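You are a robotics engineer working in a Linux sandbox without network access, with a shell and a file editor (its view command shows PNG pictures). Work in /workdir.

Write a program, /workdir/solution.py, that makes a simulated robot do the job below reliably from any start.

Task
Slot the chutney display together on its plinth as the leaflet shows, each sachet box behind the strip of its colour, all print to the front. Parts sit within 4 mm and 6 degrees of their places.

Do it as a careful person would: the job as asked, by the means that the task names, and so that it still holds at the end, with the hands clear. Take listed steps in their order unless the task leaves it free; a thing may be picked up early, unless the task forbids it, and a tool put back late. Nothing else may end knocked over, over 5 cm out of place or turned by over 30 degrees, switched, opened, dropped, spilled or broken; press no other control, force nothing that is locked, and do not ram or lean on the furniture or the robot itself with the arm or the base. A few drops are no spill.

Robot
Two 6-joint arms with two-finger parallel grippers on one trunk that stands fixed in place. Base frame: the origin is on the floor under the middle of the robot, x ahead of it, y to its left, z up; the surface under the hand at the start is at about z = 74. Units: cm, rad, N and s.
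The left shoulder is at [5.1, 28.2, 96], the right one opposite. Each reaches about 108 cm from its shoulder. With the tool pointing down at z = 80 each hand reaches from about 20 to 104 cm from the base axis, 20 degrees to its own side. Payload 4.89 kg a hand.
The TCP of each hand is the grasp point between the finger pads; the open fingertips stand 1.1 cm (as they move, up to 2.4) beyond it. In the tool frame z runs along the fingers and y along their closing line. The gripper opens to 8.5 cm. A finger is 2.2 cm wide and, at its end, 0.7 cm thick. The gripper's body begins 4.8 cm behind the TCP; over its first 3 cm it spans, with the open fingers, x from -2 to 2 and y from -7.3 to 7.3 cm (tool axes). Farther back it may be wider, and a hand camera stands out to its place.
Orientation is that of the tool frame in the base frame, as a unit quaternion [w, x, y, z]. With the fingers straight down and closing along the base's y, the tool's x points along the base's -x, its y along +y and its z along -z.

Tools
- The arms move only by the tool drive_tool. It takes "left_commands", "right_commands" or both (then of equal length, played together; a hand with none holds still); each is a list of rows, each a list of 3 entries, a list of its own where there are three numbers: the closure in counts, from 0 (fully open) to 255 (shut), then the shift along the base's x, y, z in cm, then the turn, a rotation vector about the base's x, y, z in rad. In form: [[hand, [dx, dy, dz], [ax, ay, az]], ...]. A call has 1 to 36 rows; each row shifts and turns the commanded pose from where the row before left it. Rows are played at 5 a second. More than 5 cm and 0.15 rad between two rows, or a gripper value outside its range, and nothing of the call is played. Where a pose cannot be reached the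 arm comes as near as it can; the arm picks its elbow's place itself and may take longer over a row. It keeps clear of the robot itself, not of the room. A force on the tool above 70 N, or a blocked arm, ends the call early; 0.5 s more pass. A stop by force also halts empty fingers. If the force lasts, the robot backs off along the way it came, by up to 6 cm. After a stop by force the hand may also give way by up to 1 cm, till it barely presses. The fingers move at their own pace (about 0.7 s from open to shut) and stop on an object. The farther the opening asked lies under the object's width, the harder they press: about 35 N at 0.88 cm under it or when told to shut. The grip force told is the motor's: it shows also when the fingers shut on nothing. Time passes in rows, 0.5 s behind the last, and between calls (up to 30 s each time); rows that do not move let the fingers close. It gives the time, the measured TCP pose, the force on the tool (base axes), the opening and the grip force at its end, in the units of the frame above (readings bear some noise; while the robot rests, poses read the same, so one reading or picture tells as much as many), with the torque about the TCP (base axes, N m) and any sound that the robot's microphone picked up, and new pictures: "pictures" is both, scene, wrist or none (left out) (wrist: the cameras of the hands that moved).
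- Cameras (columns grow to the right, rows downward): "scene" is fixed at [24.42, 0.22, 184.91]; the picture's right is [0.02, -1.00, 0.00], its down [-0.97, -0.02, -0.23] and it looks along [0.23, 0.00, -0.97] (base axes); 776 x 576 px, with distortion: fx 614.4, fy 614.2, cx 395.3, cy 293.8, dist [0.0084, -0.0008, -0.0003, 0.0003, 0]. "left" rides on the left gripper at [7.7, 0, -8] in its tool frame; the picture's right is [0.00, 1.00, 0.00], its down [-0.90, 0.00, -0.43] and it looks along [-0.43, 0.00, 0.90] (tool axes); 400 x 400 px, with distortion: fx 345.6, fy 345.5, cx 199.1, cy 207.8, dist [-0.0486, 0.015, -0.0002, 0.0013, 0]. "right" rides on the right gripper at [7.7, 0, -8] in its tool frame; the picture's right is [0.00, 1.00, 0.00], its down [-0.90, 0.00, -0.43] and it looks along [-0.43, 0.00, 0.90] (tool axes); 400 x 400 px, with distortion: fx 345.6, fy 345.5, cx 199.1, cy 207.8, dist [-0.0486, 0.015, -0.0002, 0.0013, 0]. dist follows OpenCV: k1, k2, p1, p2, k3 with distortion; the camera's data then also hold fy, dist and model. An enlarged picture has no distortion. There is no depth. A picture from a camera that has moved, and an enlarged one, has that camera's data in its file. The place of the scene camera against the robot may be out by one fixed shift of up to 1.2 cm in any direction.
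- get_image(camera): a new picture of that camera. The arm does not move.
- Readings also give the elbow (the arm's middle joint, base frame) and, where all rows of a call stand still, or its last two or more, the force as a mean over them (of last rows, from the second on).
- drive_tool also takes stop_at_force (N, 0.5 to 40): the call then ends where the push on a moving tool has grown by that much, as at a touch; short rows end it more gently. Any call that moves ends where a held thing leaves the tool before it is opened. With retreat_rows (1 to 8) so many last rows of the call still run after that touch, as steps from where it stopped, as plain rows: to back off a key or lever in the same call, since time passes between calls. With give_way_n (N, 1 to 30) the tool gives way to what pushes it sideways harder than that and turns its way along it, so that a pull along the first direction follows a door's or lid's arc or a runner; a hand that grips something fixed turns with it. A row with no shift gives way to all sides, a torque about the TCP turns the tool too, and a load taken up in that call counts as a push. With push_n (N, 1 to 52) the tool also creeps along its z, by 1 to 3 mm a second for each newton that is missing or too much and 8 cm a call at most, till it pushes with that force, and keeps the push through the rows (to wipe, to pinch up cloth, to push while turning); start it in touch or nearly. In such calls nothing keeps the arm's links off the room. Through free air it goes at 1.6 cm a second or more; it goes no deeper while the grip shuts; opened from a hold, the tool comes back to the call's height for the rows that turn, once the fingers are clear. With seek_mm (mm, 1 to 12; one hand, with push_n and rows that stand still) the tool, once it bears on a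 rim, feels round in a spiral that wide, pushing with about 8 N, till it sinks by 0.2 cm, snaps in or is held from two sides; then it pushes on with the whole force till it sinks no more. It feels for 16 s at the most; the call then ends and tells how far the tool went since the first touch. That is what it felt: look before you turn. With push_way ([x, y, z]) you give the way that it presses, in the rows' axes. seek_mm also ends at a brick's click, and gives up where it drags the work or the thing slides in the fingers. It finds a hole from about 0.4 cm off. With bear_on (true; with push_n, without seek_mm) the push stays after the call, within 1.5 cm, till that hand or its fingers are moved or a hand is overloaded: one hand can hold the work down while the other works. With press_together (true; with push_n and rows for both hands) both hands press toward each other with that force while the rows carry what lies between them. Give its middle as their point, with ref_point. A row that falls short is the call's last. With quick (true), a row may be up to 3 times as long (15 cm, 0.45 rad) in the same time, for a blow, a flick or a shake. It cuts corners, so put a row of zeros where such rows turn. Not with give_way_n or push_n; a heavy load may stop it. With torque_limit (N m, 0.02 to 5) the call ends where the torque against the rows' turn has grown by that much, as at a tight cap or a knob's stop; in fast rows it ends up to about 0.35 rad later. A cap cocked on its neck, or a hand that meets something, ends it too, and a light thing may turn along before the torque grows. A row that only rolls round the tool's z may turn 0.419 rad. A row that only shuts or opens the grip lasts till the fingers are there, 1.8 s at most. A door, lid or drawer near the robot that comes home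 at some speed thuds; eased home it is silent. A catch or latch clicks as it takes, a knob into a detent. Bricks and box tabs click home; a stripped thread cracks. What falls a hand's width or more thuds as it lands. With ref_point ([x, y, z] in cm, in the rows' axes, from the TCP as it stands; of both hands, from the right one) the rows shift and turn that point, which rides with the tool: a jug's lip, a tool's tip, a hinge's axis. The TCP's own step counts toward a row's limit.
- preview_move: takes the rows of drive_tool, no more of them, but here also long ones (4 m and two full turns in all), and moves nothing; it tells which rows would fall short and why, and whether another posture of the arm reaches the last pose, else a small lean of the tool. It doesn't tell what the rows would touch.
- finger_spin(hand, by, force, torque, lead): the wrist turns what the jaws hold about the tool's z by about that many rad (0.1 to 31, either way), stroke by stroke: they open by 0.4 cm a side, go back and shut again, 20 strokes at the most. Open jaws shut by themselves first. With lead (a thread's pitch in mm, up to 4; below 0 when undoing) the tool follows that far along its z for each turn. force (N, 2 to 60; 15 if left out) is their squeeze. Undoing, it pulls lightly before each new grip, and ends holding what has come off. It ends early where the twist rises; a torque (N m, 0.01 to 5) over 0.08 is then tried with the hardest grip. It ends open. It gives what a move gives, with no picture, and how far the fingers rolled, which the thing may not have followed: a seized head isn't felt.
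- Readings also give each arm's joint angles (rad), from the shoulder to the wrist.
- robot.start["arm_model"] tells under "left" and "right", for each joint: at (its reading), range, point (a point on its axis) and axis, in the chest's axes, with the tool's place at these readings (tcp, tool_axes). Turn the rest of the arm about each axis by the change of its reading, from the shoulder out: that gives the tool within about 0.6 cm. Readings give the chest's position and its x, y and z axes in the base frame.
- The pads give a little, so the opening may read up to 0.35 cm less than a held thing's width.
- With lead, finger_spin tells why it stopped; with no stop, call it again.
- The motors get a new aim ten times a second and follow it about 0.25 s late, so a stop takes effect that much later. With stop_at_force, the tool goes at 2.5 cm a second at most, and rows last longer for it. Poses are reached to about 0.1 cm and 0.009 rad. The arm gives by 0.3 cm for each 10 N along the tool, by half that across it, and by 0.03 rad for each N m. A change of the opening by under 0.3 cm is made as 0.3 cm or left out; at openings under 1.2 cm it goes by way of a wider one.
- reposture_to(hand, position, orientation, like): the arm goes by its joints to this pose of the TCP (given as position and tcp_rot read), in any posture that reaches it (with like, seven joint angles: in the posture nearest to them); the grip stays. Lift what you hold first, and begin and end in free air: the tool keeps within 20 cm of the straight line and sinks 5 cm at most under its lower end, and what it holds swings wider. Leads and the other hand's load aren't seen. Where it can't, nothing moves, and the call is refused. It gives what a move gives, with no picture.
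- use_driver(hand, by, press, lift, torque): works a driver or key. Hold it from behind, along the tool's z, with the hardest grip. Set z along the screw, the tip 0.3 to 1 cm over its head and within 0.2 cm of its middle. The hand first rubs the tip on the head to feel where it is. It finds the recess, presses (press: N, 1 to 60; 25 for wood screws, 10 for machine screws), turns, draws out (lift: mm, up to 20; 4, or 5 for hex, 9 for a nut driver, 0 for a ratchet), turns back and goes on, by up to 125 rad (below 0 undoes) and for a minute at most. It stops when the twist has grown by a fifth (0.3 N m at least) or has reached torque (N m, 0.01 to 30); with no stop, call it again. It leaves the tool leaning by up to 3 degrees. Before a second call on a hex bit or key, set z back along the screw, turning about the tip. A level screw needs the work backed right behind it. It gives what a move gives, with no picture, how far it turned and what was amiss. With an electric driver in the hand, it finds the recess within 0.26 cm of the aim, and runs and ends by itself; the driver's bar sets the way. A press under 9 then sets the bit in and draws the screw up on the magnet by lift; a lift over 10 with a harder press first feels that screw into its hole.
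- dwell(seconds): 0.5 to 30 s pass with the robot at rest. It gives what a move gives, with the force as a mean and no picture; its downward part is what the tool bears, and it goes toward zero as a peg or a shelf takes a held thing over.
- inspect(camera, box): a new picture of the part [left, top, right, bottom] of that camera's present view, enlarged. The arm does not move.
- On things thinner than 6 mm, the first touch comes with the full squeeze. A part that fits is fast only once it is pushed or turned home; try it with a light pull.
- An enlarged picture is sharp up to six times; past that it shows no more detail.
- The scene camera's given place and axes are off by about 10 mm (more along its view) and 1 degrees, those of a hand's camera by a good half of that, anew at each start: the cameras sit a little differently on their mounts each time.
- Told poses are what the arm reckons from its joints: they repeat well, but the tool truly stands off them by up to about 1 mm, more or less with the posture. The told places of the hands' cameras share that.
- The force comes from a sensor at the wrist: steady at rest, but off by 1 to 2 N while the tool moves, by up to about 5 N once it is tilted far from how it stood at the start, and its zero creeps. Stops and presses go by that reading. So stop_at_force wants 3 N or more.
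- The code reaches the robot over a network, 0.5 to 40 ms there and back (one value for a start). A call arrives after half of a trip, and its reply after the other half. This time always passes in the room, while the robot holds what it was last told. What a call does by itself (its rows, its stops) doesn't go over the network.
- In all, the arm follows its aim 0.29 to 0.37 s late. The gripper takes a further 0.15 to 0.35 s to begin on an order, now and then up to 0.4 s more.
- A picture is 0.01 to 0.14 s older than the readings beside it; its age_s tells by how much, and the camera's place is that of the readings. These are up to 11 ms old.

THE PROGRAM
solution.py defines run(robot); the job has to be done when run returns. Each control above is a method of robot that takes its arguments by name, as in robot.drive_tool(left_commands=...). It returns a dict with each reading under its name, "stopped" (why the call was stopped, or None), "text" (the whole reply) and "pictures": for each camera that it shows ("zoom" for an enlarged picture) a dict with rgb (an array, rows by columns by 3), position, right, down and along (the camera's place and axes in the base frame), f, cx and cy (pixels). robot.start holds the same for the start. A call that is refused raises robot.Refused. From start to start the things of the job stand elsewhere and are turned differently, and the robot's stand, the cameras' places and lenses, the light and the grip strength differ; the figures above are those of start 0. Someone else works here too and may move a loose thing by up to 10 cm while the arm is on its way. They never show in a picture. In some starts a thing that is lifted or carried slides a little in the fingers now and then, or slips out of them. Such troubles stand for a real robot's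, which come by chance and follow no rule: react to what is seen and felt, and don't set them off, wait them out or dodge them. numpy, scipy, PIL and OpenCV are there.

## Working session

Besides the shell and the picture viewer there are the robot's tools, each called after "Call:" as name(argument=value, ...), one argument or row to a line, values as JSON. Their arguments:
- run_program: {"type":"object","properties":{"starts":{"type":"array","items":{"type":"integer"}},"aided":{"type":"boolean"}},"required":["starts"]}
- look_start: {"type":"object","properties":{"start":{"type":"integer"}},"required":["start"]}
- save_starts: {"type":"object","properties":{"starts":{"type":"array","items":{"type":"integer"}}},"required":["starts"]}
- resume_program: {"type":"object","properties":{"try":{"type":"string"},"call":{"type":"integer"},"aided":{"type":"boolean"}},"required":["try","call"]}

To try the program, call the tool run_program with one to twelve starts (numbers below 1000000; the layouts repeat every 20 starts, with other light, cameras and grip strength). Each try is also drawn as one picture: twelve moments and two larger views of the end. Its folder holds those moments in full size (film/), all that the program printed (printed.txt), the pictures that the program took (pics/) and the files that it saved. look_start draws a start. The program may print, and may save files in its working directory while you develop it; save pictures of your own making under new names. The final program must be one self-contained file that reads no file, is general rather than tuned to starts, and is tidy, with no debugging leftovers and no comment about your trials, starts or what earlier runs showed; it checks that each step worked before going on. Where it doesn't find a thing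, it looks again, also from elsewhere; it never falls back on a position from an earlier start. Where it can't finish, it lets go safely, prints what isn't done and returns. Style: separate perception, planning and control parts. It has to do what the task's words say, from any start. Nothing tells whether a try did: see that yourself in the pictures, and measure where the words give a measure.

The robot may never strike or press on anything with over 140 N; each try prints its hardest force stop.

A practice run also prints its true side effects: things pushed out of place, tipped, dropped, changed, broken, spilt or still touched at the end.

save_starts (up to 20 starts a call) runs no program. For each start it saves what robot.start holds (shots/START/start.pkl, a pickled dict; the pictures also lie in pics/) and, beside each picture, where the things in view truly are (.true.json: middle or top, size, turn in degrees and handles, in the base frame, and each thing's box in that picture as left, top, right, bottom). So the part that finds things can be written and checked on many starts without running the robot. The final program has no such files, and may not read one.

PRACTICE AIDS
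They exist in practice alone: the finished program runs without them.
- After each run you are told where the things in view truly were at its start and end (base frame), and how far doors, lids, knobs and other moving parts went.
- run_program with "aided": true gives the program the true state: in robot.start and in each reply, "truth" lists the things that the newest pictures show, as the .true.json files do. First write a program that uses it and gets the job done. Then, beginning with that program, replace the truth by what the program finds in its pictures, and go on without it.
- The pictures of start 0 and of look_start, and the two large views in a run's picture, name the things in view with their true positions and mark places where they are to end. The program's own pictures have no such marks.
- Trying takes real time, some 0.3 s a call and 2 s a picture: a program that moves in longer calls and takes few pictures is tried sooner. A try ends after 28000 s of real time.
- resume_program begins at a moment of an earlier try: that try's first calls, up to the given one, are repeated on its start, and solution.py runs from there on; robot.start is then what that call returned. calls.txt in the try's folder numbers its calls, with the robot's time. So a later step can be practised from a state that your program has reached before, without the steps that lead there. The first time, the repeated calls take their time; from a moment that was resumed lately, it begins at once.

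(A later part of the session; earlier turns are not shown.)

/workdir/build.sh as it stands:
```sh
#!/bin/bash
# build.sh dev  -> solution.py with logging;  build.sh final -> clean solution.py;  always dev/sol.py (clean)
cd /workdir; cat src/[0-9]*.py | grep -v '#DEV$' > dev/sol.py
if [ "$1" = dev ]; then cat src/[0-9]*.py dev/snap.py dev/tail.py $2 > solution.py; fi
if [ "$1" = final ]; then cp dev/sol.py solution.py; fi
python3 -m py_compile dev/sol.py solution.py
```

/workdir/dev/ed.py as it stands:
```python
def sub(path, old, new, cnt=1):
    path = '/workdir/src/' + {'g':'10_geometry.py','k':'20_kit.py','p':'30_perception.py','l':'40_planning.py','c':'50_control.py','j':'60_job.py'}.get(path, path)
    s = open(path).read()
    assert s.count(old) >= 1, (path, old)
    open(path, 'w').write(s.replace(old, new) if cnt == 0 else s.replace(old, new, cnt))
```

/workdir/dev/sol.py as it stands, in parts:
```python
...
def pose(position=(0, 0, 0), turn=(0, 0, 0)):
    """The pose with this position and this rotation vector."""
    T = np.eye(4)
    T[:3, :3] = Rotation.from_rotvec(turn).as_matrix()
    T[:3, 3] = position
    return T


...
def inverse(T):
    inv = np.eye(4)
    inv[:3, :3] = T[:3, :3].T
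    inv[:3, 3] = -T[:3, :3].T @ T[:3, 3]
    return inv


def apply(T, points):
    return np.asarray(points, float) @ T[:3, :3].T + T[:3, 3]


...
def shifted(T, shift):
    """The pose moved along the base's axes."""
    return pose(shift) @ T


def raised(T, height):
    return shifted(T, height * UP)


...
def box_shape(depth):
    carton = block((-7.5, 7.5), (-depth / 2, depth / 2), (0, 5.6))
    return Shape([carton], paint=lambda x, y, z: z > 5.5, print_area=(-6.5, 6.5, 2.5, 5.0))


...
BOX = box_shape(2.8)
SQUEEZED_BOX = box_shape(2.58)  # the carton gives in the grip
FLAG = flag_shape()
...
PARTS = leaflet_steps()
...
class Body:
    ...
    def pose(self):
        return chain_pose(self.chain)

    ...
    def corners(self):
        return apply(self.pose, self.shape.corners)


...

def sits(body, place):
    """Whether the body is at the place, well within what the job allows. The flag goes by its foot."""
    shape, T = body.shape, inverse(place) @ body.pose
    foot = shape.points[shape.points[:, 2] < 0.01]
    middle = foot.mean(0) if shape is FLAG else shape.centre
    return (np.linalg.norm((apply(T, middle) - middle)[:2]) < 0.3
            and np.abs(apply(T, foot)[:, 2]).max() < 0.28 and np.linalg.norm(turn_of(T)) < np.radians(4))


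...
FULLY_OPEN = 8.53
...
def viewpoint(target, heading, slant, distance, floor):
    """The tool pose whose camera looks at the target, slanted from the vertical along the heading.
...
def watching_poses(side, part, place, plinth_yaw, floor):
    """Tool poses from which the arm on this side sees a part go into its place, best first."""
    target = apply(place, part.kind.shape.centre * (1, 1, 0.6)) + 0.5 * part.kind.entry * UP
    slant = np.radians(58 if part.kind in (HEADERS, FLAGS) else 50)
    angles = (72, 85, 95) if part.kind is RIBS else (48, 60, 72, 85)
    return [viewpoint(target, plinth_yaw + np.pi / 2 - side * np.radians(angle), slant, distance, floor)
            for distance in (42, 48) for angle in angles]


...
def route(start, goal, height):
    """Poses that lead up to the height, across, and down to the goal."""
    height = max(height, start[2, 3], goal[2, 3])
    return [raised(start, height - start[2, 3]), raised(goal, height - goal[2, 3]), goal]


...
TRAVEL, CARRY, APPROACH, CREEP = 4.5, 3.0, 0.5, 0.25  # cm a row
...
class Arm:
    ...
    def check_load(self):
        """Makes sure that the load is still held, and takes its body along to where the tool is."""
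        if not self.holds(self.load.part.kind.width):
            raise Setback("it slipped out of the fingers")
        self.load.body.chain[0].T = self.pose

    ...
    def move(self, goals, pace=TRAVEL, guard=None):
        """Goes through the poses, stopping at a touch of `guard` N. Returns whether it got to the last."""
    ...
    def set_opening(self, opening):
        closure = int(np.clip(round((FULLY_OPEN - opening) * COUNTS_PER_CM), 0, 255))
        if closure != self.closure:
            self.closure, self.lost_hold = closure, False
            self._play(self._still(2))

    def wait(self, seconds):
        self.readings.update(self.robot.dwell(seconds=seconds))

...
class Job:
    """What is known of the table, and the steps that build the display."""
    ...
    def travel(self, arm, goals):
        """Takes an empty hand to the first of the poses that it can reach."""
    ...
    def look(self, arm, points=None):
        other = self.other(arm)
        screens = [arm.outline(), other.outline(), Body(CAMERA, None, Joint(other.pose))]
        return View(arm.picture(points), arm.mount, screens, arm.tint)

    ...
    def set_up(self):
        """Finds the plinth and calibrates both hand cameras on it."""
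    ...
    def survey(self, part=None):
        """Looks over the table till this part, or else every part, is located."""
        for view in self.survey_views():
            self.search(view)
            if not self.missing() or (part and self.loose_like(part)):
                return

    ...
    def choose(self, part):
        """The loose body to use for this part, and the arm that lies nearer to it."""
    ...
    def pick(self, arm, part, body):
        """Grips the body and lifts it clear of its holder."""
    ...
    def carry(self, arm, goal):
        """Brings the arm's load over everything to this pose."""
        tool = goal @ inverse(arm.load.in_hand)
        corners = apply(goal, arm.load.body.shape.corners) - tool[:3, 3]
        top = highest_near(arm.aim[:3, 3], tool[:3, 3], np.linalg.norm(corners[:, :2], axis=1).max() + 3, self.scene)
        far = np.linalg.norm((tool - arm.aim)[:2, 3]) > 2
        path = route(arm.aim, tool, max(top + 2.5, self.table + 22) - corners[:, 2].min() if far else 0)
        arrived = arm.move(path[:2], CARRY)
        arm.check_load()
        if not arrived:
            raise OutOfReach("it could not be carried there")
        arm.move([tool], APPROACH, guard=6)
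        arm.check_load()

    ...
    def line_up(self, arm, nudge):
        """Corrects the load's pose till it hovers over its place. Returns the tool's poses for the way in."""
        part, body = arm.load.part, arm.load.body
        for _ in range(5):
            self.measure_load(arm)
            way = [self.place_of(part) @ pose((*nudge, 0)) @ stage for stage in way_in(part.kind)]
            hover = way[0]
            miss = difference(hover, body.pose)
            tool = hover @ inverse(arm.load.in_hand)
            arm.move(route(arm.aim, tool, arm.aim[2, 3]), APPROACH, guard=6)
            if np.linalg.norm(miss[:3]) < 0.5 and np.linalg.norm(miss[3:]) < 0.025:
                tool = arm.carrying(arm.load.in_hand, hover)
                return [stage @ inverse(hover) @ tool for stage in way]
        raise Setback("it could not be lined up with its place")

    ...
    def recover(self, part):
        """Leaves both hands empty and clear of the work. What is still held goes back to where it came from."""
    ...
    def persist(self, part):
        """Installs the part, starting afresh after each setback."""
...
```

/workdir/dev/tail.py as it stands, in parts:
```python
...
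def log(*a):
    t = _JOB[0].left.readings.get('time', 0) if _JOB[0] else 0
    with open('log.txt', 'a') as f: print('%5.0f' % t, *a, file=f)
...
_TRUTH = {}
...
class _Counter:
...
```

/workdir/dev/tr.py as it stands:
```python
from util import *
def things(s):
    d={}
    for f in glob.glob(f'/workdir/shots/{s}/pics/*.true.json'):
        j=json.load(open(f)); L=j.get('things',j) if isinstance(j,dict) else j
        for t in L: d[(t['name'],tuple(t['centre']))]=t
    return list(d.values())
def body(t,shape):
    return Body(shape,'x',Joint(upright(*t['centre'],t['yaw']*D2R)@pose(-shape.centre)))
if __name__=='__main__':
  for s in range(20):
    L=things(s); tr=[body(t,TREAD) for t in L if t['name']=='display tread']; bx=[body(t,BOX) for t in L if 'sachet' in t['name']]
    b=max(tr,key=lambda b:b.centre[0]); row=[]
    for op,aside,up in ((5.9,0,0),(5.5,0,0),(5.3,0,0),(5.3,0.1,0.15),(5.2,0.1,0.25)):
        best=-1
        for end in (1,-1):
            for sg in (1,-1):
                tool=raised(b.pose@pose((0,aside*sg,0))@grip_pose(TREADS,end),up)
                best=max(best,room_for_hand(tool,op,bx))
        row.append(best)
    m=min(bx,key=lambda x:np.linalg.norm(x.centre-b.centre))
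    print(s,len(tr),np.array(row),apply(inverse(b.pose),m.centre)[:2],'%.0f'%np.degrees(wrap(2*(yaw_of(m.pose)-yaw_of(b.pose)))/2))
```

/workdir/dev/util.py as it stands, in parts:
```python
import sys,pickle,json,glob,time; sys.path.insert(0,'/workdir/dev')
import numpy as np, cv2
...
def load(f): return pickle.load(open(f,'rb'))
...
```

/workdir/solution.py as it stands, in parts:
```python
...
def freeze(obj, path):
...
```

Call:
resume_program(
  try="025_start14",
  call=470,
  aided=true,
)

```text
start 14: the program ran to its end; ended at 718 s after 3 calls; force stops 0; side effects: none; picture: runs/026_start14/film.png
truly, at the start (base frame, cm): display plinth middle [65.5, 9.1, 75.2], turned -91.0 degrees; stepped rib middle [69.3, 37.5, 84.0], turned -88.0 degrees; stepped rib middle [74.3, 37.6, 84.0], turned -88.0 degrees; stepped rib middle [79.3, 37.8, 84.0], turned -88.0 degrees; display tread middle [45.9, -16.7, 75.6], turned -98.0 degrees; orange front strip middle [54.3, 37.0, 77.6], turned -88.0 degrees; mango sachet box middle [71.8, -14.0, 76.8], turned -88.0 degrees; display tread middle [54.1, -17.8, 75.6], turned -98.0 degrees; green front strip middle [59.3, 37.2, 77.6], turned -88.0 degrees; mint sachet box middle [47.3, 13.1, 76.8], turned -93.0 degrees; display tread middle [62.3, -18.9, 75.6], turned -98.0 degrees; purple front strip middle [49.3, 36.9, 77.6], turned -88.0 degrees; date sachet box middle [76.7, -17.7, 76.8], turned -90.0 degrees; red header board middle [64.3, 37.3, 81.1], turned -88.0 degrees; star flag middle [72.3, -30.4, 85.2], turned -68.0 degrees; board stand middle [64.3, 37.3, 75.0], turned -88.0 degrees
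truly, at the end (base frame, cm): display plinth middle [65.5, 9.1, 75.2], turned -91.0 degrees; stepped rib middle [65.6, 16.6, 83.9], turned -1.0 degrees; stepped rib middle [65.4, 9.1, 83.9], turned -1.0 degrees; stepped rib middle [65.3, 1.6, 83.9], turned -1.0 degrees; display tread middle [59.1, 9.2, 80.6], turned 89.0 degrees; orange front strip middle [56.5, 9.3, 79.8], turned -91.0 degrees; mango sachet box middle [59.1, 9.2, 83.7], turned -91.0 degrees; display tread middle [65.1, 9.1, 85.1], turned -91.0 degrees; green front strip middle [62.4, 9.1, 84.3], turned -91.0 degrees; mint sachet box middle [65.2, 9.2, 88.2], turned -90.0 degrees; display tread middle [71.1, 9.0, 89.6], turned 89.0 degrees; purple front strip middle [68.4, 9.0, 88.8], turned -91.0 degrees; date sachet box middle [71.2, 9.1, 92.7], turned -91.0 degrees; red header board middle [69.3, 37.5, 81.1], turned -88.0 degrees; star flag middle [72.3, -30.4, 85.2], turned -68.0 degrees; leaflet middle [90.0, -13.2, 87.3], turned -89.0 degrees
[0.499, 0.869, 0.0, 0.67, 1.545, 1.555, -1.056]
[ 57.42  -9.21 114.86] [ 46.94  23.75 -22.19] 3 right hand would fall short: row 1 (row 1: joint 3 at its end (1 is at the shoulder); short by 3.2 cm and 0.0 rad; another posture of the arm reaches the last pose)
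[ 61.56 -12.34 114.86] [ 58.94  27.84 -16.77] 2 right hand would fall short: row 1 (row 1: joint 3 at its end (1 is at the shoulder); short by 3.2 cm and 0.0 rad; another posture of the arm reaches the last pose)
[ 66.26 -14.53 114.86] [ 70.94  30.72 -10.61] 2 right hand would fall short: row 1 (row 1: joint 3 at its end (1 is at the shoulder); short by 3.2 cm and 0.0 rad; another posture of the arm reaches the last pose)
```

```bash
cd /workdir && for d in runs/01[6-9]* runs/02[0-5]*; do f=$d/log.txt; [ -f $f ] || continue; echo "== $(basename $d) placed $(grep -c PLACED $f) grips $(grep -c gripped $f)"; grep -B4 -A3 "left the tool" $f | grep "gripped\|lifted\|left the tool\|SETB" | sed 's/stopped: stopped in//; s/the held thing left the tool; the comman//' | cut -c1-120;  grep "slipped" $f | cut -c1-80; done 2>/dev/null | head -120
```

```text
== 016_start0 placed 9 grips 11
== 017_start0 placed 9 grips 11
== 017_start1 placed 0 grips 1
  103 gripped 0.48 26.7 [0.5, -0.1, 0.5]
  106 lifted True [ 0.4  0.7 -0.3] 0.48
  108 left  row 10 (left hand): the held thing left the tool; the comma [61.86, 20.67, 110.57] [0.3, 0.2, 0.1] 0.0
  108 SETBACK left rib it slipped out of the fingers
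  108 SETBACK left rib it slipped out of the fingers
== 017_start2 placed 11 grips 14
  704 gripped 2.65 8.8 [0.8, 0.6, -0.2]
  706 right  row 8 (right hand): the held thing left the tool; the comma [72.51, -32.01, 83.22] [1.0, 0.7, -0.1] 2.47
  706 lifted False [-0.5 -0.3  0.1] 2.47
  709 SETBACK purple box it did not come free of its holder
== 018_start0 placed 9 grips 12
== 018_start2 placed 11 grips 13
== 019_start0 placed 13 grips 14
== 019_start2 placed 13 grips 14
== 020_start3 placed 15 grips 16
== 020_start4 placed 13 grips 14
== 020_start5 placed 5 grips 5
== 021_start4 placed 14 grips 15
== 021_start5 placed 8 grips 10
  539 gripped 0.49 23.7 [-0.4, 0.4, 0.8]
  542 lifted True [ 0.6  0.3 -1.1] 0.49
  543 left  row 6 (left hand):  [42.32, 23.61, 98.3] [0.2, 0.3, -0.3] 0.0
  543 SETBACK purple strip it slipped out of the fingers
  543 SETBACK purple strip it slipped out of the fingers
== 021_start6 placed 17 grips 19
== 022_start0 placed 19 grips 20
== 022_start1 placed 5 grips 6
  374 right  row 6 (right hand): the held thing left the tool; the comma [64.6, -4.84, 93.04] [-0.8, 0.1, 0.2] 3.16
  374 SETBACK top tread it slipped out of the fingers
  374 SETBACK top tread it slipped out of the fingers
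== 022_start2 placed 17 grips 18
== 022_start7 placed 16 grips 20
  160 gripped 0.53 30.0 [0.1, -0.4, 0.5]
  163 lifted True [ 0.1 -0.2 -1. ] 0.49
  165 left  row 8 (left hand):  [65.5, 38.85, 110.42] [0.4, -0.4, 0.0] 0.0
  165 SETBACK middle rib it slipped out of the fingers
  165 SETBACK middle rib it slipped out of the fingers
== 022_start8 placed 19 grips 22
  111 gripped 0.47 39.7 [-0.4, 0.0, 0.8]
  113 lifted True [-0.6  0.2 -0.7] 0.47
  114 left  row 4 (left hand):  [73.91, 26.97, 100.45] [-0.4, -0.1, -0.9] 0.0
  114 SETBACK left rib it slipped out of the fingers
  114 SETBACK left rib it slipped out of the fingers
== 022_start9 placed 19 grips 20
== 023_start0 placed 5 grips 5
== 023_start8 placed 5 grips 5
== 024_start6 placed 5 grips 7
== 024_start9 placed 8 grips 8
== 025_start10 placed 6 grips 7
  401 gripped 0.48 29.4 [0.5, -0.2, 0.2]
  403 lifted True [-0.6  0.1 -0.6] 0.48
  406 left  row 10 (left hand): the held thing left the tool; the comma [50.46, 25.93, 102.95] [0.4, -0.1, 0.1] 0.0
  406 SETBACK orange strip it slipped out of the fingers
  406 SETBACK orange strip it slipped out of the fingers
== 025_start11 placed 7 grips 8
  448 gripped 0.48 24.3 [-0.1, 0.3, 0.3]
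  450 lifted True [-0.6 -0.7 -1.3] 0.48
  451 left  row 5 (left hand):  [72.66, 39.62, 91.59] [0.0, 0.5, -0.7] 0.0
  454 SETBACK green strip it slipped out of the fingers
  454 SETBACK green strip it slipped out of the fingers
== 025_start12 placed 14 grips 16
  993 SETBACK flag it slipped out of the fingers
== 025_start13 placed 11 grips 20
  792 gripped 2.72 6.2 [0.4, -0.1, -1.0]
  794 right  row 8 (right hand): the held thing left the tool; the comma [37.99, -4.77, 83.14] [-0.1, 0.5, -1.1] 2.5
  794 lifted False [-0.4  0.3 -0.1] 2.5
  794 SETBACK green box it slipped out of the fingers
  794 SETBACK green box it slipped out of the fingers
== 025_start14 placed 12 grips 13
== 025_start15 placed 14 grips 17
  967 SETBACK flag it slipped out of the fingers
```

```bash
cd /workdir && cp -r src /tmp/src_026 && python3 - <<'E'
import sys; sys.path.insert(0,'/workdir/dev')
from ed import sub
sub('l','''    """Poses that lead up to the height, across, and down to the goal."""
    height = max(height, start[2, 3], goal[2, 3])
    return [raised(start, height - start[2, 3]), raised(goal, height - goal[2, 3]), goal]''',
'''    """Poses that lead up to the height, across at no less than that, and down to the goal."""
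    return [raised(T, max(height - T[2, 3], 0)) for T in (start, goal)] + [goal]


def up_and_over(start, goal):
    """The route that makes its level move at the height of its higher end."""
    return route(start, goal, max(start[2, 3], goal[2, 3]))''')
sub('j','''        path = route(arm.aim, tool, max(top + 2.5, self.table + 22) - corners[:, 2].min() if far else 0)
''','''        height = max(top + 2.5, self.table + 22) - corners[:, 2].min()
        path = route(arm.aim, tool, height) if far else up_and_over(arm.aim, tool)
''')
sub('j','arm.move(route(arm.aim, tool, arm.aim[2, 3]), APPROACH, guard=6)','arm.move(up_and_over(arm.aim, tool), APPROACH, guard=6)')
sub('p','''def sits(body, place):
    """Whether the body is at the place, well within what the job allows. The flag goes by its foot."""
    shape, T = body.shape, inverse(place) @ body.pose
''','''def sits(body, place):
    """Whether the body is at the place, well within what the job allows.

    The flag goes by its foot. A squeezed box shows its height less well than the rest.
    """
    shape, T = body.shape, inverse(place) @ body.pose
    height = 0.6 if shape is SQUEEZED_BOX else 0.28
''')
sub('p','np.abs(apply(T, foot)[:, 2]).max() < 0.28 and','np.abs(apply(T, foot)[:, 2]).max() < height and')
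sub('k','SQUEEZED_BOX = box_shape(2.58)','SQUEEZED_BOX = box_shape(2.66)')
sub('l','''    return [viewpoint(target, plinth_yaw + np.pi / 2 - side * np.radians(angle), slant, distance, floor)
            for distance in (42, 48) for angle in angles]''','''    return [viewpoint(target, plinth_yaw + np.pi / 2 - side * np.radians(angle), slant - steeper, distance, floor)
            for distance, steeper in ((42, 0), (48, 0), (38, 0.2)) for angle in angles]''')
E
grep -h "" shots/0/pics/*scene*.true.json | python3 -c "
import sys,json; j=json.load(sys.stdin); L=j.get('things',j) if isinstance(j,dict) else j
for t in L: print({k:v for k,v in t.items() if k not in ('box',)})" | cut -c1-220 | sort -u -k2,3; python3 - <<'E'
import sys; sys.path.insert(0,'/workdir/dev')
from tr import *
for n in ('board stand','tread rest','flag foot','leaflet','coriander sauce bottle'):
    t=[t for s in range(20) for t in things(s) if t['name']==n]; print(len(t), {k:v for k,v in t[0].items() if k!='box'})
E
```

```text
{'name': 'date sachet box', 'centre': [67.5, -22.0, 76.8], 'size': [15.0, 2.8, 5.6], 'yaw': -90.0, 'tilt': 0, 'foot_top_z': [74.0, 79.6]}
{'name': 'display plinth', 'centre': [53.8, 4.0, 75.2], 'size': [27.0, 21.6, 2.5], 'yaw': -91.0, 'tilt': 0, 'foot_top_z': [74.0, 76.5]}
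{'name': 'display tread', 'centre': [36.8, -25.5, 75.6], 'size': [20.0, 4.6, 0.5], 'yaw': -93.0, 'tilt': 0, 'foot_top_z': [75.4, 75.9]}
{'name': 'green front strip', 'centre': [52.4, 37.4, 77.6], 'size': [21.0, 0.5, 6.0], 'yaw': -80.0, 'tilt': 0, 'foot_top_z': [74.6, 80.6]}
{'name': 'leaflet', 'centre': [79.4, -18.0, 87.3], 'size': [42.0, 19.3, 26.5], 'yaw': -90.0, 'tilt': 0, 'foot_top_z': [74.0, 100.5]}
{'name': 'mango sachet box', 'centre': [63.1, -20.5, 76.8], 'size': [15.0, 2.8, 5.6], 'yaw': -91.0, 'tilt': 0, 'foot_top_z': [74.0, 79.6]}
{'name': 'mint sachet box', 'centre': [38.5, 1.6, 76.8], 'size': [15.0, 2.8, 5.6], 'yaw': -94.0, 'tilt': 0, 'foot_top_z': [74.0, 79.6]}
{'name': 'orange front strip', 'centre': [47.5, 36.5, 77.6], 'size': [21.0, 0.5, 6.0], 'yaw': -80.0, 'tilt': 0, 'foot_top_z': [74.6, 80.6]}
{'name': 'purple front strip', 'centre': [42.6, 35.6, 77.6], 'size': [21.0, 0.5, 6.0], 'yaw': -80.0, 'tilt': 0, 'foot_top_z': [74.6, 80.6]}
{'name': 'red header board', 'centre': [57.3, 38.3, 81.1], 'size': [21.0, 0.5, 13.0], 'yaw': -80.0, 'tilt': 0, 'foot_top_z': [74.6, 87.6]}
{'name': 'star flag', 'centre': [60.8, -35.6, 85.2], 'size': [6.8, 1.1, 21.4], 'yaw': -88.0, 'tilt': 3, 'foot_top_z': [74.5, 95.9]}
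{'name': 'stepped rib', 'centre': [62.3, 39.2, 84.0], 'size': [19.8, 0.5, 18.9], 'yaw': -80.0, 'tilt': 0, 'foot_top_z': [74.6, 93.5]}
5 {'name': 'board stand', 'centre': [56.7, 29.1, 75.0], 'size': [23.0, 33.0, 2.0], 'yaw': -85.0, 'tilt': 0, 'foot_top_z': [74.0, 76.0]}
4 {'name': 'tread rest', 'centre': [49.6, -35.1, 74.7], 'size': [10.2, 23.0, 1.4], 'yaw': -94.0, 'tilt': 0, 'foot_top_z': [74.0, 75.4]}
7 {'name': 'flag foot', 'centre': [51.6, -51.4, 75.5], 'size': [4.0, 4.0, 3.0], 'yaw': -88.0, 'tilt': 0, 'foot_top_z': [74.0, 77.0]}
3 {'name': 'leaflet', 'centre': [79.4, -18.0, 87.3], 'size': [42.0, 19.3, 26.5], 'yaw': -90.0, 'tilt': 0, 'foot_top_z': [74.0, 100.5]}
1 {'name': 'coriander sauce bottle', 'centre': [58.8, -59.2, 84.2], 'size': [4.7, 4.7, 19.6], 'yaw': -140.0, 'tilt': 0, 'foot_top_z': [74.4, 94.0]}
```

```bash
cd /workdir && cat > dev/exp_drop.py <<'E'
def experiment(robot):
    job = Job(_Counter(robot)); job.set_up(); job.survey()
    rng = np.random.default_rng(int(abs(job.plinth.pose[0, 3]) * 1000))
    P = {p.name: p for p in PARTS}
    mode = rng.integers(3)
    if mode == 0: names = ['left rib', 'purple strip']
    else:
        for p in PARTS[:3]: job.persist(p)
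        names = ['orange strip', 'header'] if mode == 1 else ['header', 'purple strip']
    for name in names + ['lowest tread', ['orange box', 'green box'][rng.integers(2)], 'flag']:
        part = P[name]
        try:
            body, arm = job.choose(part); job.pick(arm, part, body)
            h = rng.uniform(1, 20); side = rng.uniform(-0.4, 0.4, 2)
            arm.move([shifted(arm.aim, (*side, h))], CARRY); arm.check_load()
            last = arm.load.body.pose
            arm.set_opening(part.kind.width + 0.9); arm.load = None; arm.wait(1)
            arm.set_opening(FULLY_OPEN)
            views = []; target = np.r_[apply(last, part.kind.shape.centre)[:2], job.table + 3]
            for heading, slant in ((0, 30), (75, 30), (-75, 30), (0, -10)):
                try:
                    job.travel(arm, [viewpoint(target, np.radians(heading + t), np.radians(slant), 42, job.floor) for t in (0, 20, -20)])
                    views.append(job.look(arm))
                except OutOfReach: log('unreachable', heading, slant)
            truth = [t for k in _TRUTH for t in _TRUTH[k]]
            freeze((part, last, views, job.scene, truth), 'f_%s.pkl' % name.replace(' ', '_'))
            key = {'left rib': 'rib', 'lowest tread': 'tread', 'orange box': 'mango', 'green box': 'mint'}.get(name, name.split()[0] + (' front' if 'strip' in name else ''))
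            c = [t for t in truth if key in t['name'] and 'rest' not in t['name'] and 'foot' not in t['name']]
            t = min(c, key=lambda t: np.linalg.norm(np.array(t['centre'][:2]) - target[:2]) - t['tilt']) if c else None
            print(name, 'h %.0f' % (h + 3), t and (np.array(t['centre']) - (*target[:2], 74), t['tilt'], t['foot_top_z']))
        except Setback as s:
            print(name, 'SETBACK', s); job.recover(part)
E
./build.sh dev dev/exp_drop.py
```

```text
(no output)
```

Call:
run_program(
  starts=[16,17,18,19,0,3,7,9],
  aided=true,
)

```text
start 16: the program ran to its end; ended at 125 s after 99 calls; force stops 0; side effects: none; picture: runs/027_start16/film.png
truly, at the start (base frame, cm): display plinth middle [60.3, -5.8, 75.2], turned -93.0 degrees; stepped rib middle [60.9, 24.1, 84.0], turned -84.0 degrees; stepped rib middle [65.9, 24.7, 84.0], turned -84.0 degrees; stepped rib middle [70.9, 25.2, 84.0], turned -84.0 degrees; display tread middle [40.0, -33.1, 75.6], turned -88.0 degrees; orange front strip middle [46.0, 22.5, 77.6], turned -84.0 degrees; mango sachet box middle [65.6, -30.3, 76.8], turned -94.0 degrees; display tread middle [48.3, -32.8, 75.6], turned -88.0 degrees; green front strip middle [51.0, 23.0, 77.6], turned -84.0 degrees; mint sachet box middle [42.2, -7.9, 76.8], turned -61.0 degrees; display tread middle [56.6, -32.4, 75.6], turned -88.0 degrees; purple front strip middle [41.0, 21.9, 77.6], turned -84.0 degrees; date sachet box middle [72.5, -32.0, 76.8], turned -90.0 degrees; red header board middle [56.0, 23.6, 81.1], turned -84.0 degrees; star flag middle [64.5, -46.4, 85.2], turned -104.0 degrees; flag foot middle [65.1, -46.6, 75.5], turned -104.0 degrees
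truly, at the end (base frame, cm): display plinth middle [60.3, -5.8, 75.2], turned -93.0 degrees; stepped rib middle [63.5, 24.4, 84.6], turned -84.0 degrees; stepped rib middle [66.6, 24.7, 84.0], turned -84.0 degrees; stepped rib middle [70.9, 25.2, 84.0], turned -84.0 degrees; display tread middle [40.0, -33.1, 75.6], turned -88.0 degrees; orange front strip middle [46.0, 22.5, 77.6], turned -84.0 degrees; mango sachet box middle [65.6, -30.3, 76.8], turned -94.0 degrees; display tread middle [48.3, -32.8, 75.6], turned -88.0 degrees; green front strip middle [51.0, 23.0, 77.6], turned -84.0 degrees; mint sachet box middle [42.2, -7.9, 76.8], turned -61.0 degrees; display tread middle [56.6, -32.4, 75.6], turned -88.0 degrees; purple front strip middle [41.0, 21.9, 77.6], turned -84.0 degrees; date sachet box middle [72.5, -32.0, 76.8], turned -90.0 degrees; red header board middle [56.0, 23.6, 81.1], turned -84.0 degrees; star flag middle [64.5, -46.4, 85.2], turned -104.0 degrees; board stand middle [56.0, 23.6, 75.0], turned -84.0 degrees
left rib h 11 (array([ 2.92,  0.24, 10.6 ]), 16, [75.5, 93.7])
ve = self.grasp_for(arm, part, body)
                   ~~~~~~~~~~~~~~^^^^^^^^^^^^^^^^^
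  File "solution.py", line 1455, in grasp_for
    for grasp in plan_grasps(part.kind, body, self.place_of(part), obstacles, arm.side):
                                              ~~~~~~~~~~~~~^^^^^^
  File "solution.py", line 1326, in place_of
    offsets = self.rib_offsets(part)
  File "solution.py", line 1319, in rib_offsets
    return np.array([apply(self.placed[rib].chain[1].T @ inverse(rib.place), point) - point
                           ~~~~~~~~~~~^^^^^
KeyError: Part(name='left rib', kind=Kind(shape=<<run_path>.Shape object at 0x7f40e5784410>, rest=0.6, sunk=1.5, grip=(3.3, 0, 11.6), width=0.5, squeeze=0.5, slack=0.9, entry=2.0, push=12), colour='gold', place=array([[ 0. , -1. ,  0. , -7.5],
       [ 1. ,  0. ,  0. ,  0. ],
       [ 0. ,  0. ,  1. ,  0.5],
       [ 0. ,  0. ,  0. ,  1. ]]))

start 17: the program ran to its end; ended at 435 s after 302 calls; force stops 0; side effects: none; picture: runs/027_start17/film.png
truly, at the start (base frame, cm): display plinth middle [57.5, 0.0, 75.2], turned -90.0 degrees; stepped rib middle [63.6, 27.7, 84.0], turned -90.0 degrees; stepped rib middle [68.6, 27.7, 84.0], turned -90.0 degrees; stepped rib middle [73.6, 27.7, 84.0], turned -90.0 degrees; display tread middle [40.3, -28.2, 75.6], turned -91.0 degrees; orange front strip middle [48.6, 27.7, 77.6], turned -90.0 degrees; mango sachet box middle [67.3, -24.3, 76.8], turned -93.0 degrees; display tread middle [48.5, -28.4, 75.6], turned -91.0 degrees; green front strip middle [53.6, 27.7, 77.6], turned -90.0 degrees; mint sachet box middle [42.3, -0.1, 76.8], turned -90.0 degrees; display tread middle [56.8, -28.6, 75.6], turned -91.0 degrees; purple front strip middle [43.6, 27.7, 77.6], turned -90.0 degrees; date sachet box middle [72.2, -26.8,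 76.8], turned -89.0 degrees; red header board middle [58.6, 27.7, 81.1], turned -90.0 degrees; star flag middle [63.7, -39.8, 85.2], turned -88.0 degrees; flag foot middle [64.3, -39.8, 75.5], turned -88.0 degrees
truly, at the end (base frame, cm): display plinth middle [57.5, 0.0, 75.2], turned -90.0 degrees; stepped rib middle [57.4, 7.5, 83.9], turned 0.0 degrees; stepped rib middle [57.5, 0.0, 83.9], turned 0.0 degrees; stepped rib middle [57.4, -7.5, 83.9], turned 0.0 degrees; display tread middle [39.9, -27.8, 75.6], turned -92.0 degrees; orange front strip middle [48.8, 27.7, 77.6], turned -90.0 degrees; mango sachet box middle [67.2, -24.0, 76.8], turned -93.0 degrees; display tread middle [48.5, -28.4, 75.6], turned -91.0 degrees; green front strip middle [53.5, 27.7, 77.6], turned -90.0 degrees; mint sachet box middle [42.3, -0.1, 76.8], turned -90.0 degrees; display tread middle [56.8, -28.6, 75.6], turned -91.0 degrees; purple front strip middle [45.9, 27.9, 77.5], turned -90.0 degrees; date sachet box middle [72.2, -26.8, 76.8], turned -89.0 degrees; red header board middle [55.6, 27.3, 79.6], turned -90.0 degrees; star flag middle [63.5, -40.5, 85.2], turned -87.0 degrees; coriander sauce bottle middle [58.8, -54.2, 84.2], turned -140.0 degrees
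header h 13 (array([-3.33,  0.09,  5.6 ]), 58, [76.0, 83.2])
purple strip h 16 (array([ 2.59, -0.03,  3.5 ]), 60, [75.7, 79.4])
lowest tread h 9 (array([ 0.  , -0.05,  1.6 ]), 0, [75.4, 75.9])
orange box h 12 (array([ 0.01, -0.08,  2.8 ]), 0, [74.0, 79.6])
flag h 18 (array([-0.04, -0.17, 11.2 ]), 3, [74.5, 95.9])

start 18: the program ran to its end; ended at 436 s after 302 calls; force stops 0; side effects: none; picture: runs/027_start18/film.png
truly, at the start (base frame, cm): display plinth middle [64.8, 4.9, 75.2], turned -92.0 degrees; stepped rib middle [68.1, 33.1, 84.0], turned -97.0 degrees; stepped rib middle [73.1, 32.5, 84.0], turned -97.0 degrees; stepped rib middle [78.0, 31.9, 84.0], turned -97.0 degrees; display tread middle [47.8, -27.1, 75.6], turned -91.0 degrees; orange front strip middle [53.2, 34.9, 77.6], turned -97.0 degrees; mango sachet box middle [72.6, -19.6, 76.8], turned -91.0 degrees; display tread middle [56.1, -27.3, 75.6], turned -91.0 degrees; green front strip middle [58.2, 34.3, 77.6], turned -97.0 degrees; mint sachet box middle [44.9, 10.0, 76.8], turned -80.0 degrees; display tread middle [64.4, -27.5, 75.6], turned -91.0 degrees; purple front strip middle [48.2, 35.5, 77.6], turned -97.0 degrees; date sachet box middle [77.5, -22.0, 76.8], turned -90.0 degrees; red header board middle [63.1, 33.7, 81.1], turned -97.0 degrees; star flag middle [75.2, -35.8, 85.2], turned -89.0 degrees; board stand middle [63.1, 33.7, 75.0], turned -97.0 degrees
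truly, at the end (base frame, cm): display plinth middle [64.8, 4.9, 75.2], turned -92.0 degrees; stepped rib middle [65.0, 12.4, 83.9], turned -2.0 degrees; stepped rib middle [64.8, 4.9, 83.9], turned -2.0 degrees; stepped rib middle [64.6, -2.6, 83.9], turned -2.0 degrees; display tread middle [48.1, -27.2, 75.6], turned -92.0 degrees; orange front strip middle [53.2, 34.9, 77.6], turned -97.0 degrees; mango sachet box middle [72.6, -19.6, 76.8], turned -91.0 degrees; display tread middle [56.1, -27.3, 75.6], turned -91.0 degrees; green front strip middle [58.2, 34.3, 77.6], turned -97.0 degrees; mint sachet box middle [45.3, 9.7, 76.8], turned -79.0 degrees; display tread middle [64.4, -27.5, 75.6], turned -91.0 degrees; purple front strip middle [48.2, 35.3, 77.6], turned -97.0 degrees; date sachet box middle [77.5, -22.0, 76.8], turned -90.0 degrees; red header board middle [62.7, 33.8, 81.1], turned -97.0 degrees; star flag middle [75.1, -35.8, 85.2], turned -89.0 degrees; leaflet middle [89.4, -18.0, 87.3], turned -90.0 degrees
header h 22 (array([-0.38,  0.01,  7.1 ]), 5, [74.6, 87.6])
purple strip h 17 (array([-0.13,  0.08,  3.6 ]), 0, [74.6, 80.6])
lowest tread h 22 (array([-0.  , -0.08,  1.6 ]), 0, [75.4, 75.9])
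green box h 18 (array([0.05, 0.09, 2.8 ]), 0, [74.0, 79.6])
flag h 20 (array([-0.04, -0.29, 11.2 ]), 3, [74.5, 95.9])

start 19: the program ran to its end; ended at 446 s after 302 calls; force stops 0; side effects: none; picture: runs/027_start19/film.png
truly, at the start (base frame, cm): display plinth middle [55.8, -7.0, 75.2], turned -84.0 degrees; stepped rib middle [61.7, 22.3, 84.0], turned -92.0 degrees; stepped rib middle [66.7, 22.2, 84.0], turned -92.0 degrees; stepped rib middle [71.7, 22.0, 84.0], turned -92.0 degrees; display tread middle [37.9, -35.6, 75.6], turned -87.0 degrees; orange front strip middle [46.7, 22.7, 77.6], turned -92.0 degrees; mango sachet box middle [62.3, -32.3, 76.8], turned -92.0 degrees; display tread middle [46.2, -35.2, 75.6], turned -87.0 degrees; green front strip middle [51.7, 22.6, 77.6], turned -92.0 degrees; mint sachet box middle [35.7, -6.1, 76.8], turned -84.0 degrees; display tread middle [54.5, -34.8, 75.6], turned -87.0 degrees; purple front strip middle [41.7, 22.9, 77.6], turned -92.0 degrees; date sachet box middle [67.5, -37.0, 76.8], turned -90.0 degrees; red header board middle [56.7, 22.4, 81.1], turned -92.0 degrees; star flag middle [62.7, -49.1, 85.2], turned -78.0 degrees; tread rest middle [46.2, -35.2, 74.7], turned -87.0 degrees
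truly, at the end (base frame, cm): display plinth middle [55.8, -7.0, 75.2], turned -84.0 degrees; stepped rib middle [55.0, 0.4, 83.9], turned 6.0 degrees; stepped rib middle [55.8, -7.1, 83.9], turned 6.0 degrees; stepped rib middle [56.5, -14.6, 84.0], turned 6.0 degrees; display tread middle [37.8, -35.5, 75.6], turned -87.0 degrees; orange front strip middle [46.8, 22.7, 77.6], turned -92.0 degrees; mango sachet box middle [62.3, -32.3, 76.8], turned -92.0 degrees; display tread middle [46.2, -35.2, 75.6], turned -87.0 degrees; green front strip middle [51.8, 22.6, 77.6], turned -92.0 degrees; mint sachet box middle [35.6, -6.3, 76.8], turned -85.0 degrees; display tread middle [54.5, -34.8, 75.6], turned -87.0 degrees; purple front strip middle [41.7, 22.9, 77.6], turned -92.0 degrees; date sachet box middle [67.5, -37.0, 76.8], turned -90.0 degrees; red header board middle [63.4, 22.2, 76.2], turned -92.0 degrees; star flag middle [62.9, -49.0, 85.2], turned -76.0 degrees; leaflet middle [79.4, -33.0, 87.3], turned -90.0 degrees
header h 13 (array([ 6.97, -0.45,  2.2 ]), 90, [76.0, 76.5])
purple strip h 17 (array([ 0.05, -0.17,  3.6 ]), 0, [74.6, 80.6])
lowest tread h 5 (array([0.11, 0.02, 1.6 ]), 0, [75.4, 75.9])
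green box h 15 (array([-0. , -0.1,  2.8]), 0, [74.0, 79.6])
flag SETBACK the right arm did not get where it was sent

start 0: the program ran to its end; ended at 428 s after 302 calls; force stops 0; side effects: none; picture: runs/027_start0/film.png
truly, at the start (base frame, cm): display plinth middle [53.8, 4.0, 75.2], turned -91.0 degrees; stepped rib middle [62.3, 39.2, 84.0], turned -80.0 degrees; stepped rib middle [67.2, 40.1, 84.0], turned -80.0 degrees; stepped rib middle [72.1, 40.9, 84.0], turned -80.0 degrees; display tread middle [36.8, -25.5, 75.6], turned -93.0 degrees; orange front strip middle [47.5, 36.5, 77.6], turned -80.0 degrees; mango sachet box middle [63.1, -20.5, 76.8], turned -91.0 degrees; display tread middle [45.1, -25.8, 75.6], turned -93.0 degrees; green front strip middle [52.4, 37.4, 77.6], turned -80.0 degrees; mint sachet box middle [38.5, 1.6, 76.8], turned -94.0 degrees; display tread middle [53.3, -26.2, 75.6], turned -93.0 degrees; purple front strip middle [42.6, 35.6, 77.6], turned -80.0 degrees; date sachet box middle [67.5, -22.0, 76.8], turned -90.0 degrees; red header board middle [57.3, 38.3, 81.1], turned -80.0 degrees; star flag middle [60.8, -35.6, 85.2], turned -88.0 degrees; leaflet middle [79.4, -18.0, 87.3], turned -90.0 degrees
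truly, at the end (base frame, cm): display plinth middle [53.8, 4.0, 75.2], turned -91.0 degrees; stepped rib middle [53.9, 11.5, 83.9], turned -1.0 degrees; stepped rib middle [53.8, 4.0, 83.9], turned -1.0 degrees; stepped rib middle [53.7, -3.5, 83.9], turned -1.0 degrees; display tread middle [36.7, -25.4, 75.6], turned -93.0 degrees; orange front strip middle [47.5, 36.3, 78.3], turned -80.0 degrees; mango sachet box middle [63.1, -20.5, 76.8], turned -91.0 degrees; display tread middle [45.0, -25.8, 75.6], turned -93.0 degrees; green front strip middle [52.4, 37.4, 77.6], turned -80.0 degrees; mint sachet box middle [38.3, 1.3, 76.8], turned -94.0 degrees; display tread middle [53.3, -26.2, 75.6], turned -93.0 degrees; purple front strip middle [42.6, 35.6, 77.6], turned -80.0 degrees; date sachet box middle [67.5, -22.0, 76.8], turned -90.0 degrees; red header board middle [63.9, 39.6, 76.2], turned -80.0 degrees; star flag middle [49.0, -31.2, 76.3], turned -110.0 degrees; coriander sauce bottle middle [53.8, -49.2, 84.2], turned -140.0 degrees
orange strip h 15 (array([-0.05,  0.14,  4.3 ]), 4, [74.6, 82.0])
header h 21 (array([6.85, 1.38, 2.2 ]), 90, [76.0, 76.5])
lowest tread h 22 (array([0.05, 0.01, 1.6 ]), 0, [75.4, 75.9])
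green box h 17 (array([-0.02,  0.07,  2.8 ]), 0, [74.0, 79.6])
flag h 17 (array([-11.83,   4.89,   2.3 ]), 88, [75.5, 77.2])

start 3: the program ran to its end; ended at 131 s after 103 calls; force stops 0; side effects: none; picture: runs/027_start3/film.png
truly, at the start (base frame, cm): display plinth middle [54.2, 2.4, 75.2], turned -82.0 degrees; stepped rib middle [58.6, 32.8, 84.0], turned -89.0 degrees; stepped rib middle [63.6, 32.9, 84.0], turned -89.0 degrees; stepped rib middle [68.6, 32.9, 84.0], turned -89.0 degrees; display tread middle [35.5, -29.0, 75.6], turned -92.0 degrees; orange front strip middle [43.6, 32.6, 77.6], turned -89.0 degrees; mango sachet box middle [61.1, -25.5, 76.8], turned -83.0 degrees; display tread middle [43.8, -29.3, 75.6], turned -92.0 degrees; green front strip middle [48.6, 32.7, 77.6], turned -89.0 degrees; mint sachet box middle [33.3, 7.1, 76.8], turned -87.0 degrees; display tread middle [52.1, -29.5, 75.6], turned -92.0 degrees; purple front strip middle [38.6, 32.6, 77.6], turned -89.0 degrees; date sachet box middle [66.7, -24.5, 76.8], turned -88.0 degrees; red header board middle [53.6, 32.8, 81.1], turned -89.0 degrees; star flag middle [62.2, -41.4, 85.2], turned -77.0 degrees; leaflet middle [79.7, -22.9, 87.3], turned -90.0 degrees
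truly, at the end (base frame, cm): display plinth middle [54.2, 2.4, 75.2], turned -82.0 degrees; stepped rib middle [58.6, 32.8, 84.0], turned -89.0 degrees; stepped rib middle [63.6, 32.9, 84.0], turned -89.0 degrees; stepped rib middle [68.6, 32.9, 84.0], turned -89.0 degrees; display tread middle [35.5, -29.0, 75.6], turned -92.0 degrees; orange front strip middle [43.6, 32.6, 77.6], turned -89.0 degrees; mango sachet box middle [61.1, -25.5, 76.8], turned -83.0 degrees; display tread middle [43.8, -29.3, 75.6], turned -92.0 degrees; green front strip middle [48.6, 32.7, 77.6], turned -89.0 degrees; mint sachet box middle [33.3, 7.1, 76.8], turned -87.0 degrees; display tread middle [52.1, -29.5, 75.6], turned -92.0 degrees; purple front strip middle [38.6, 32.6, 77.6], turned -89.0 degrees; date sachet box middle [66.7, -24.5, 76.8], turned -88.0 degrees; red header board middle [53.6, 32.8, 81.1], turned -89.0 degrees; star flag middle [62.2, -41.4, 85.2], turned -77.0 degrees; board stand middle [53.6, 32.8, 75.0], turned -89.0 degrees
left rib h 19 (array([-0.06, -0.2 , 10.  ]), 0, [74.6, 93.5])
ve = self.grasp_for(arm, part, body)
                   ~~~~~~~~~~~~~~^^^^^^^^^^^^^^^^^
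  File "solution.py", line 1455, in grasp_for
    for grasp in plan_grasps(part.kind, body, self.place_of(part), obstacles, arm.side):
                                              ~~~~~~~~~~~~~^^^^^^
  File "solution.py", line 1326, in place_of
    offsets = self.rib_offsets(part)
  File "solution.py", line 1319, in rib_offsets
    return np.array([apply(self.placed[rib].chain[1].T @ inverse(rib.place), point) - point
                           ~~~~~~~~~~~^^^^^
KeyError: Part(name='left rib', kind=Kind(shape=<<run_path>.Shape object at 0x7f2e98588410>, rest=0.6, sunk=1.5, grip=(3.3, 0, 11.6), width=0.5, squeeze=0.5, slack=0.9, entry=2.0, push=12), colour='gold', place=array([[ 0. , -1. ,  0. , -7.5],
       [ 1. ,  0. ,  0. ,  0. ],
       [ 0. ,  0. ,  1. ,  0.5],
       [ 0. ,  0. ,  0. ,  1. ]]))

start 7: the program ran to its end; ended at 130 s after 102 calls; force stops 0; side effects: none; picture: runs/027_start7/film.png
truly, at the start (base frame, cm): display plinth middle [60.2, 13.5, 75.2], turned -96.0 degrees; stepped rib middle [60.8, 43.2, 84.0], turned -94.0 degrees; stepped rib middle [65.7, 42.8, 84.0], turned -94.0 degrees; stepped rib middle [70.7, 42.5, 84.0], turned -94.0 degrees; display tread middle [41.7, -21.7, 75.6], turned -76.0 degrees; orange front strip middle [45.8, 44.2, 77.6], turned -94.0 degrees; mango sachet box middle [67.4, -17.7, 76.8], turned -89.0 degrees; display tread middle [49.8, -19.7, 75.6], turned -76.0 degrees; green front strip middle [50.8, 43.9, 77.6], turned -94.0 degrees; mint sachet box middle [41.8, 9.6, 76.8], turned 80.0 degrees; display tread middle [57.8, -17.6, 75.6], turned -76.0 degrees; purple front strip middle [40.8, 44.5, 77.6], turned -94.0 degrees; date sachet box middle [72.5, -17.0, 76.8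], turned -90.0 degrees; red header board middle [55.8, 43.5, 81.1], turned -94.0 degrees; star flag middle [69.8, -32.0, 85.2], turned -93.0 degrees; flag foot middle [70.4, -32.0, 75.5], turned -93.0 degrees
truly, at the end (base frame, cm): display plinth middle [60.2, 13.5, 75.2], turned -96.0 degrees; stepped rib middle [63.6, 42.6, 84.6], turned -94.0 degrees; stepped rib middle [66.4, 42.8, 84.0], turned -94.0 degrees; stepped rib middle [70.7, 42.5, 84.0], turned -94.0 degrees; display tread middle [41.7, -21.7, 75.6], turned -76.0 degrees; orange front strip middle [45.8, 44.2, 77.6], turned -94.0 degrees; mango sachet box middle [67.4, -17.7, 76.8], turned -89.0 degrees; display tread middle [49.8, -19.7, 75.6], turned -76.0 degrees; green front strip middle [50.8, 43.9, 77.6], turned -94.0 degrees; mint sachet box middle [41.8, 9.6, 76.8], turned 80.0 degrees; display tread middle [57.8, -17.6, 75.6], turned -76.0 degrees; purple front strip middle [40.8, 44.5, 77.6], turned -94.0 degrees; date sachet box middle [72.5, -17.0, 76.8], turned -90.0 degrees; red header board middle [55.8, 43.5, 81.1], turned -94.0 degrees; star flag middle [69.8, -32.0, 85.2], turned -93.0 degrees; coriander sauce bottle middle [51.2, -44.2, 84.2], turned -55.0 degrees
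left rib h 17 (array([ 3.23, -0.22, 10.6 ]), 18, [75.5, 93.6])
ve = self.grasp_for(arm, part, body)
                   ~~~~~~~~~~~~~~^^^^^^^^^^^^^^^^^
  File "solution.py", line 1455, in grasp_for
    for grasp in plan_grasps(part.kind, body, self.place_of(part), obstacles, arm.side):
                                              ~~~~~~~~~~~~~^^^^^^
  File "solution.py", line 1326, in place_of
    offsets = self.rib_offsets(part)
  File "solution.py", line 1319, in rib_offsets
    return np.array([apply(self.placed[rib].chain[1].T @ inverse(rib.place), point) - point
                           ~~~~~~~~~~~^^^^^
KeyError: Part(name='left rib', kind=Kind(shape=<<run_path>.Shape object at 0x7fbbbef88410>, rest=0.6, sunk=1.5, grip=(3.3, 0, 11.6), width=0.5, squeeze=0.5, slack=0.9, entry=2.0, push=12), colour='gold', place=array([[ 0. , -1. ,  0. , -7.5],
       [ 1. ,  0. ,  0. ,  0. ],
       [ 0. ,  0. ,  1. ,  0.5],
       [ 0. ,  0. ,  0. ,  1. ]]))

start 9: the program ran to its end; ended at 131 s after 99 calls; force stops 0; side effects: none; picture: runs/027_start9/film.png
truly, at the start (base frame, cm): display plinth middle [60.7, -5.9, 75.2], turned -83.0 degrees; stepped rib middle [63.7, 29.6, 84.0], turned -81.0 degrees; stepped rib middle [68.7, 30.3, 84.0], turned -81.0 degrees; stepped rib middle [73.6, 31.1, 84.0], turned -81.0 degrees; display tread middle [41.8, -35.1, 75.6], turned -82.0 degrees; orange front strip middle [48.9, 27.2, 77.6], turned -81.0 degrees; mango sachet box middle [67.1, -31.7, 76.8], turned -92.0 degrees; display tread middle [50.0, -33.9, 75.6], turned -82.0 degrees; green front strip middle [53.9, 28.0, 77.6], turned -81.0 degrees; mint sachet box middle [42.0, -2.9, 76.8], turned -99.0 degrees; display tread middle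 [58.3, -32.6, 75.6], turned -82.0 degrees; purple front strip middle [44.0, 26.4, 77.6], turned -81.0 degrees; date sachet box middle [72.1, -31.1, 76.8], turned -90.0 degrees; red header board middle [58.8, 28.8, 81.1], turned -81.0 degrees; star flag middle [69.3, -44.4, 85.2], turned -81.0 degrees; flag foot middle [69.8, -44.3, 75.5], turned -81.0 degrees
truly, at the end (base frame, cm): display plinth middle [60.7, -5.9, 75.2], turned -83.0 degrees; stepped rib middle [63.8, 28.9, 84.0], turned -81.0 degrees; stepped rib middle [68.7, 30.3, 84.0], turned -81.0 degrees; stepped rib middle [73.6, 31.1, 84.0], turned -81.0 degrees; display tread middle [41.8, -35.1, 75.6], turned -82.0 degrees; orange front strip middle [48.9, 27.2, 77.6], turned -81.0 degrees; mango sachet box middle [67.1, -31.7, 76.8], turned -92.0 degrees; display tread middle [50.0, -33.9, 75.6], turned -82.0 degrees; green front strip middle [53.9, 28.0, 77.6], turned -81.0 degrees; mint sachet box middle [42.0, -2.9, 76.8], turned -99.0 degrees; display tread middle [58.3, -32.6, 75.6], turned -82.0 degrees; purple front strip middle [44.0, 26.4, 77.6], turned -81.0 degrees; date sachet box middle [72.1, -31.1, 76.8], turned -90.0 degrees; red header board middle [58.3, 28.7, 81.1], turned -81.0 degrees; star flag middle [69.3, -44.4, 85.2], turned -81.0 degrees; board stand middle [58.8, 28.8, 75.0], turned -81.0 degrees
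left rib h 11 (array([-0.32,  0.19, 10.  ]), 0, [74.6, 93.5])
ve = self.grasp_for(arm, part, body)
                   ~~~~~~~~~~~~~~^^^^^^^^^^^^^^^^^
  File "solution.py", line 1455, in grasp_for
    for grasp in plan_grasps(part.kind, body, self.place_of(part), obstacles, arm.side):
                                              ~~~~~~~~~~~~~^^^^^^
  File "solution.py", line 1326, in place_of
    offsets = self.rib_offsets(part)
  File "solution.py", line 1319, in rib_offsets
    return np.array([apply(self.placed[rib].chain[1].T @ inverse(rib.place), point) - point
                           ~~~~~~~~~~~^^^^^
KeyError: Part(name='left rib', kind=Kind(shape=<<run_path>.Shape object at 0x7f3ea6e64410>, rest=0.6, sunk=1.5, grip=(3.3, 0, 11.6), width=0.5, squeeze=0.5, slack=0.9, entry=2.0, push=12), colour='gold', place=array([[ 0. , -1. ,  0. , -7.5],
       [ 1. ,  0. ,  0. ,  0. ],
       [ 0. ,  0. ,  1. ,  0.5],
       [ 0. ,  0. ,  0. ,  1. ]]))
```

```bash
cd /workdir && grep -v dump runs/027_start19/log.txt | tail -22 | cut -c1-170; tail -22 runs/027_start19/calls.txt | tr '\n' ';'
```

```text
  390    tilt [0.18 0.11 0.09] True
  393    tilt [-0.12 -0.18 -0.16] True
  399    tilt [ 0.07  0.09 -0.09] True
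  402    tilt [-0.08 -0.08 -0.14] True
  406    tilt [ 0.02 -0.01  0.04] True
  406    support ['1.00/98/1.00']
  406 inspect yellow [ 62.84 -49.14  85.13] yaw -78.1 tilt 2.8 True 1 1
  406    print (0.5722222222222222, np.True_)
  412    tilt [ 0.09 -0.22 -0.13] True
  412    support ['1.00/100/1.00', '0.90/73/1.00']
  412 grasp yellow [ 62.74 -49.15  85.14] yaw -78.0 tilt 2.7 opening 3.3 room 6.47 [101.99   0.43  -2.64]
  413    tilt [-0.   -0.25 -0.02] True
  417    tilt [-0.   -0.25 -0.02] True
  419 gripped 1.07 25.1 [0.0, -0.2, 0.5]
  422    tilt [-0.   -0.25 -0.02] True
  422 lifted True [-0.5  0.7 -0.5] 1.07
  424    tilt [-0.   -0.25 -0.02] True
  432    tilt [ 0.13  0.   -0.03] True
  436    tilt [-0.23 -0.16 -0.  ] True
  441    tilt [ 0.07  0.18 -0.16] True
  446 right stopped: stopped in row 15 (right hand): the arm was blocked (hand on something [69.54, -48.9, 107.56] [0.1, 0.1, 1.7] 8.53
  446    tilt [0.29 0.16 0.12] False
281 411.6 s drive_tool;282 411.6 s get_image;283 411.7 s preview_move;284 413.0 s drive_tool;285 417.4 s drive_tool;286 419.1 s drive_tool;287 421.6 s drive_tool;288 423.7 s drive_tool;289 424.9 s drive_tool;290 426.4 s dwell;291 428.3 s drive_tool;292 428.3 s preview_move;293 432.4 s drive_tool;294 432.4 s get_image;295 432.4 s preview_move;296 435.7 s drive_tool;297 435.7 s get_image;298 435.8 s preview_move;299 441.2 s drive_tool;300 441.2 s get_image;301 441.3 s preview_move;302 445.9 s drive_tool;
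```

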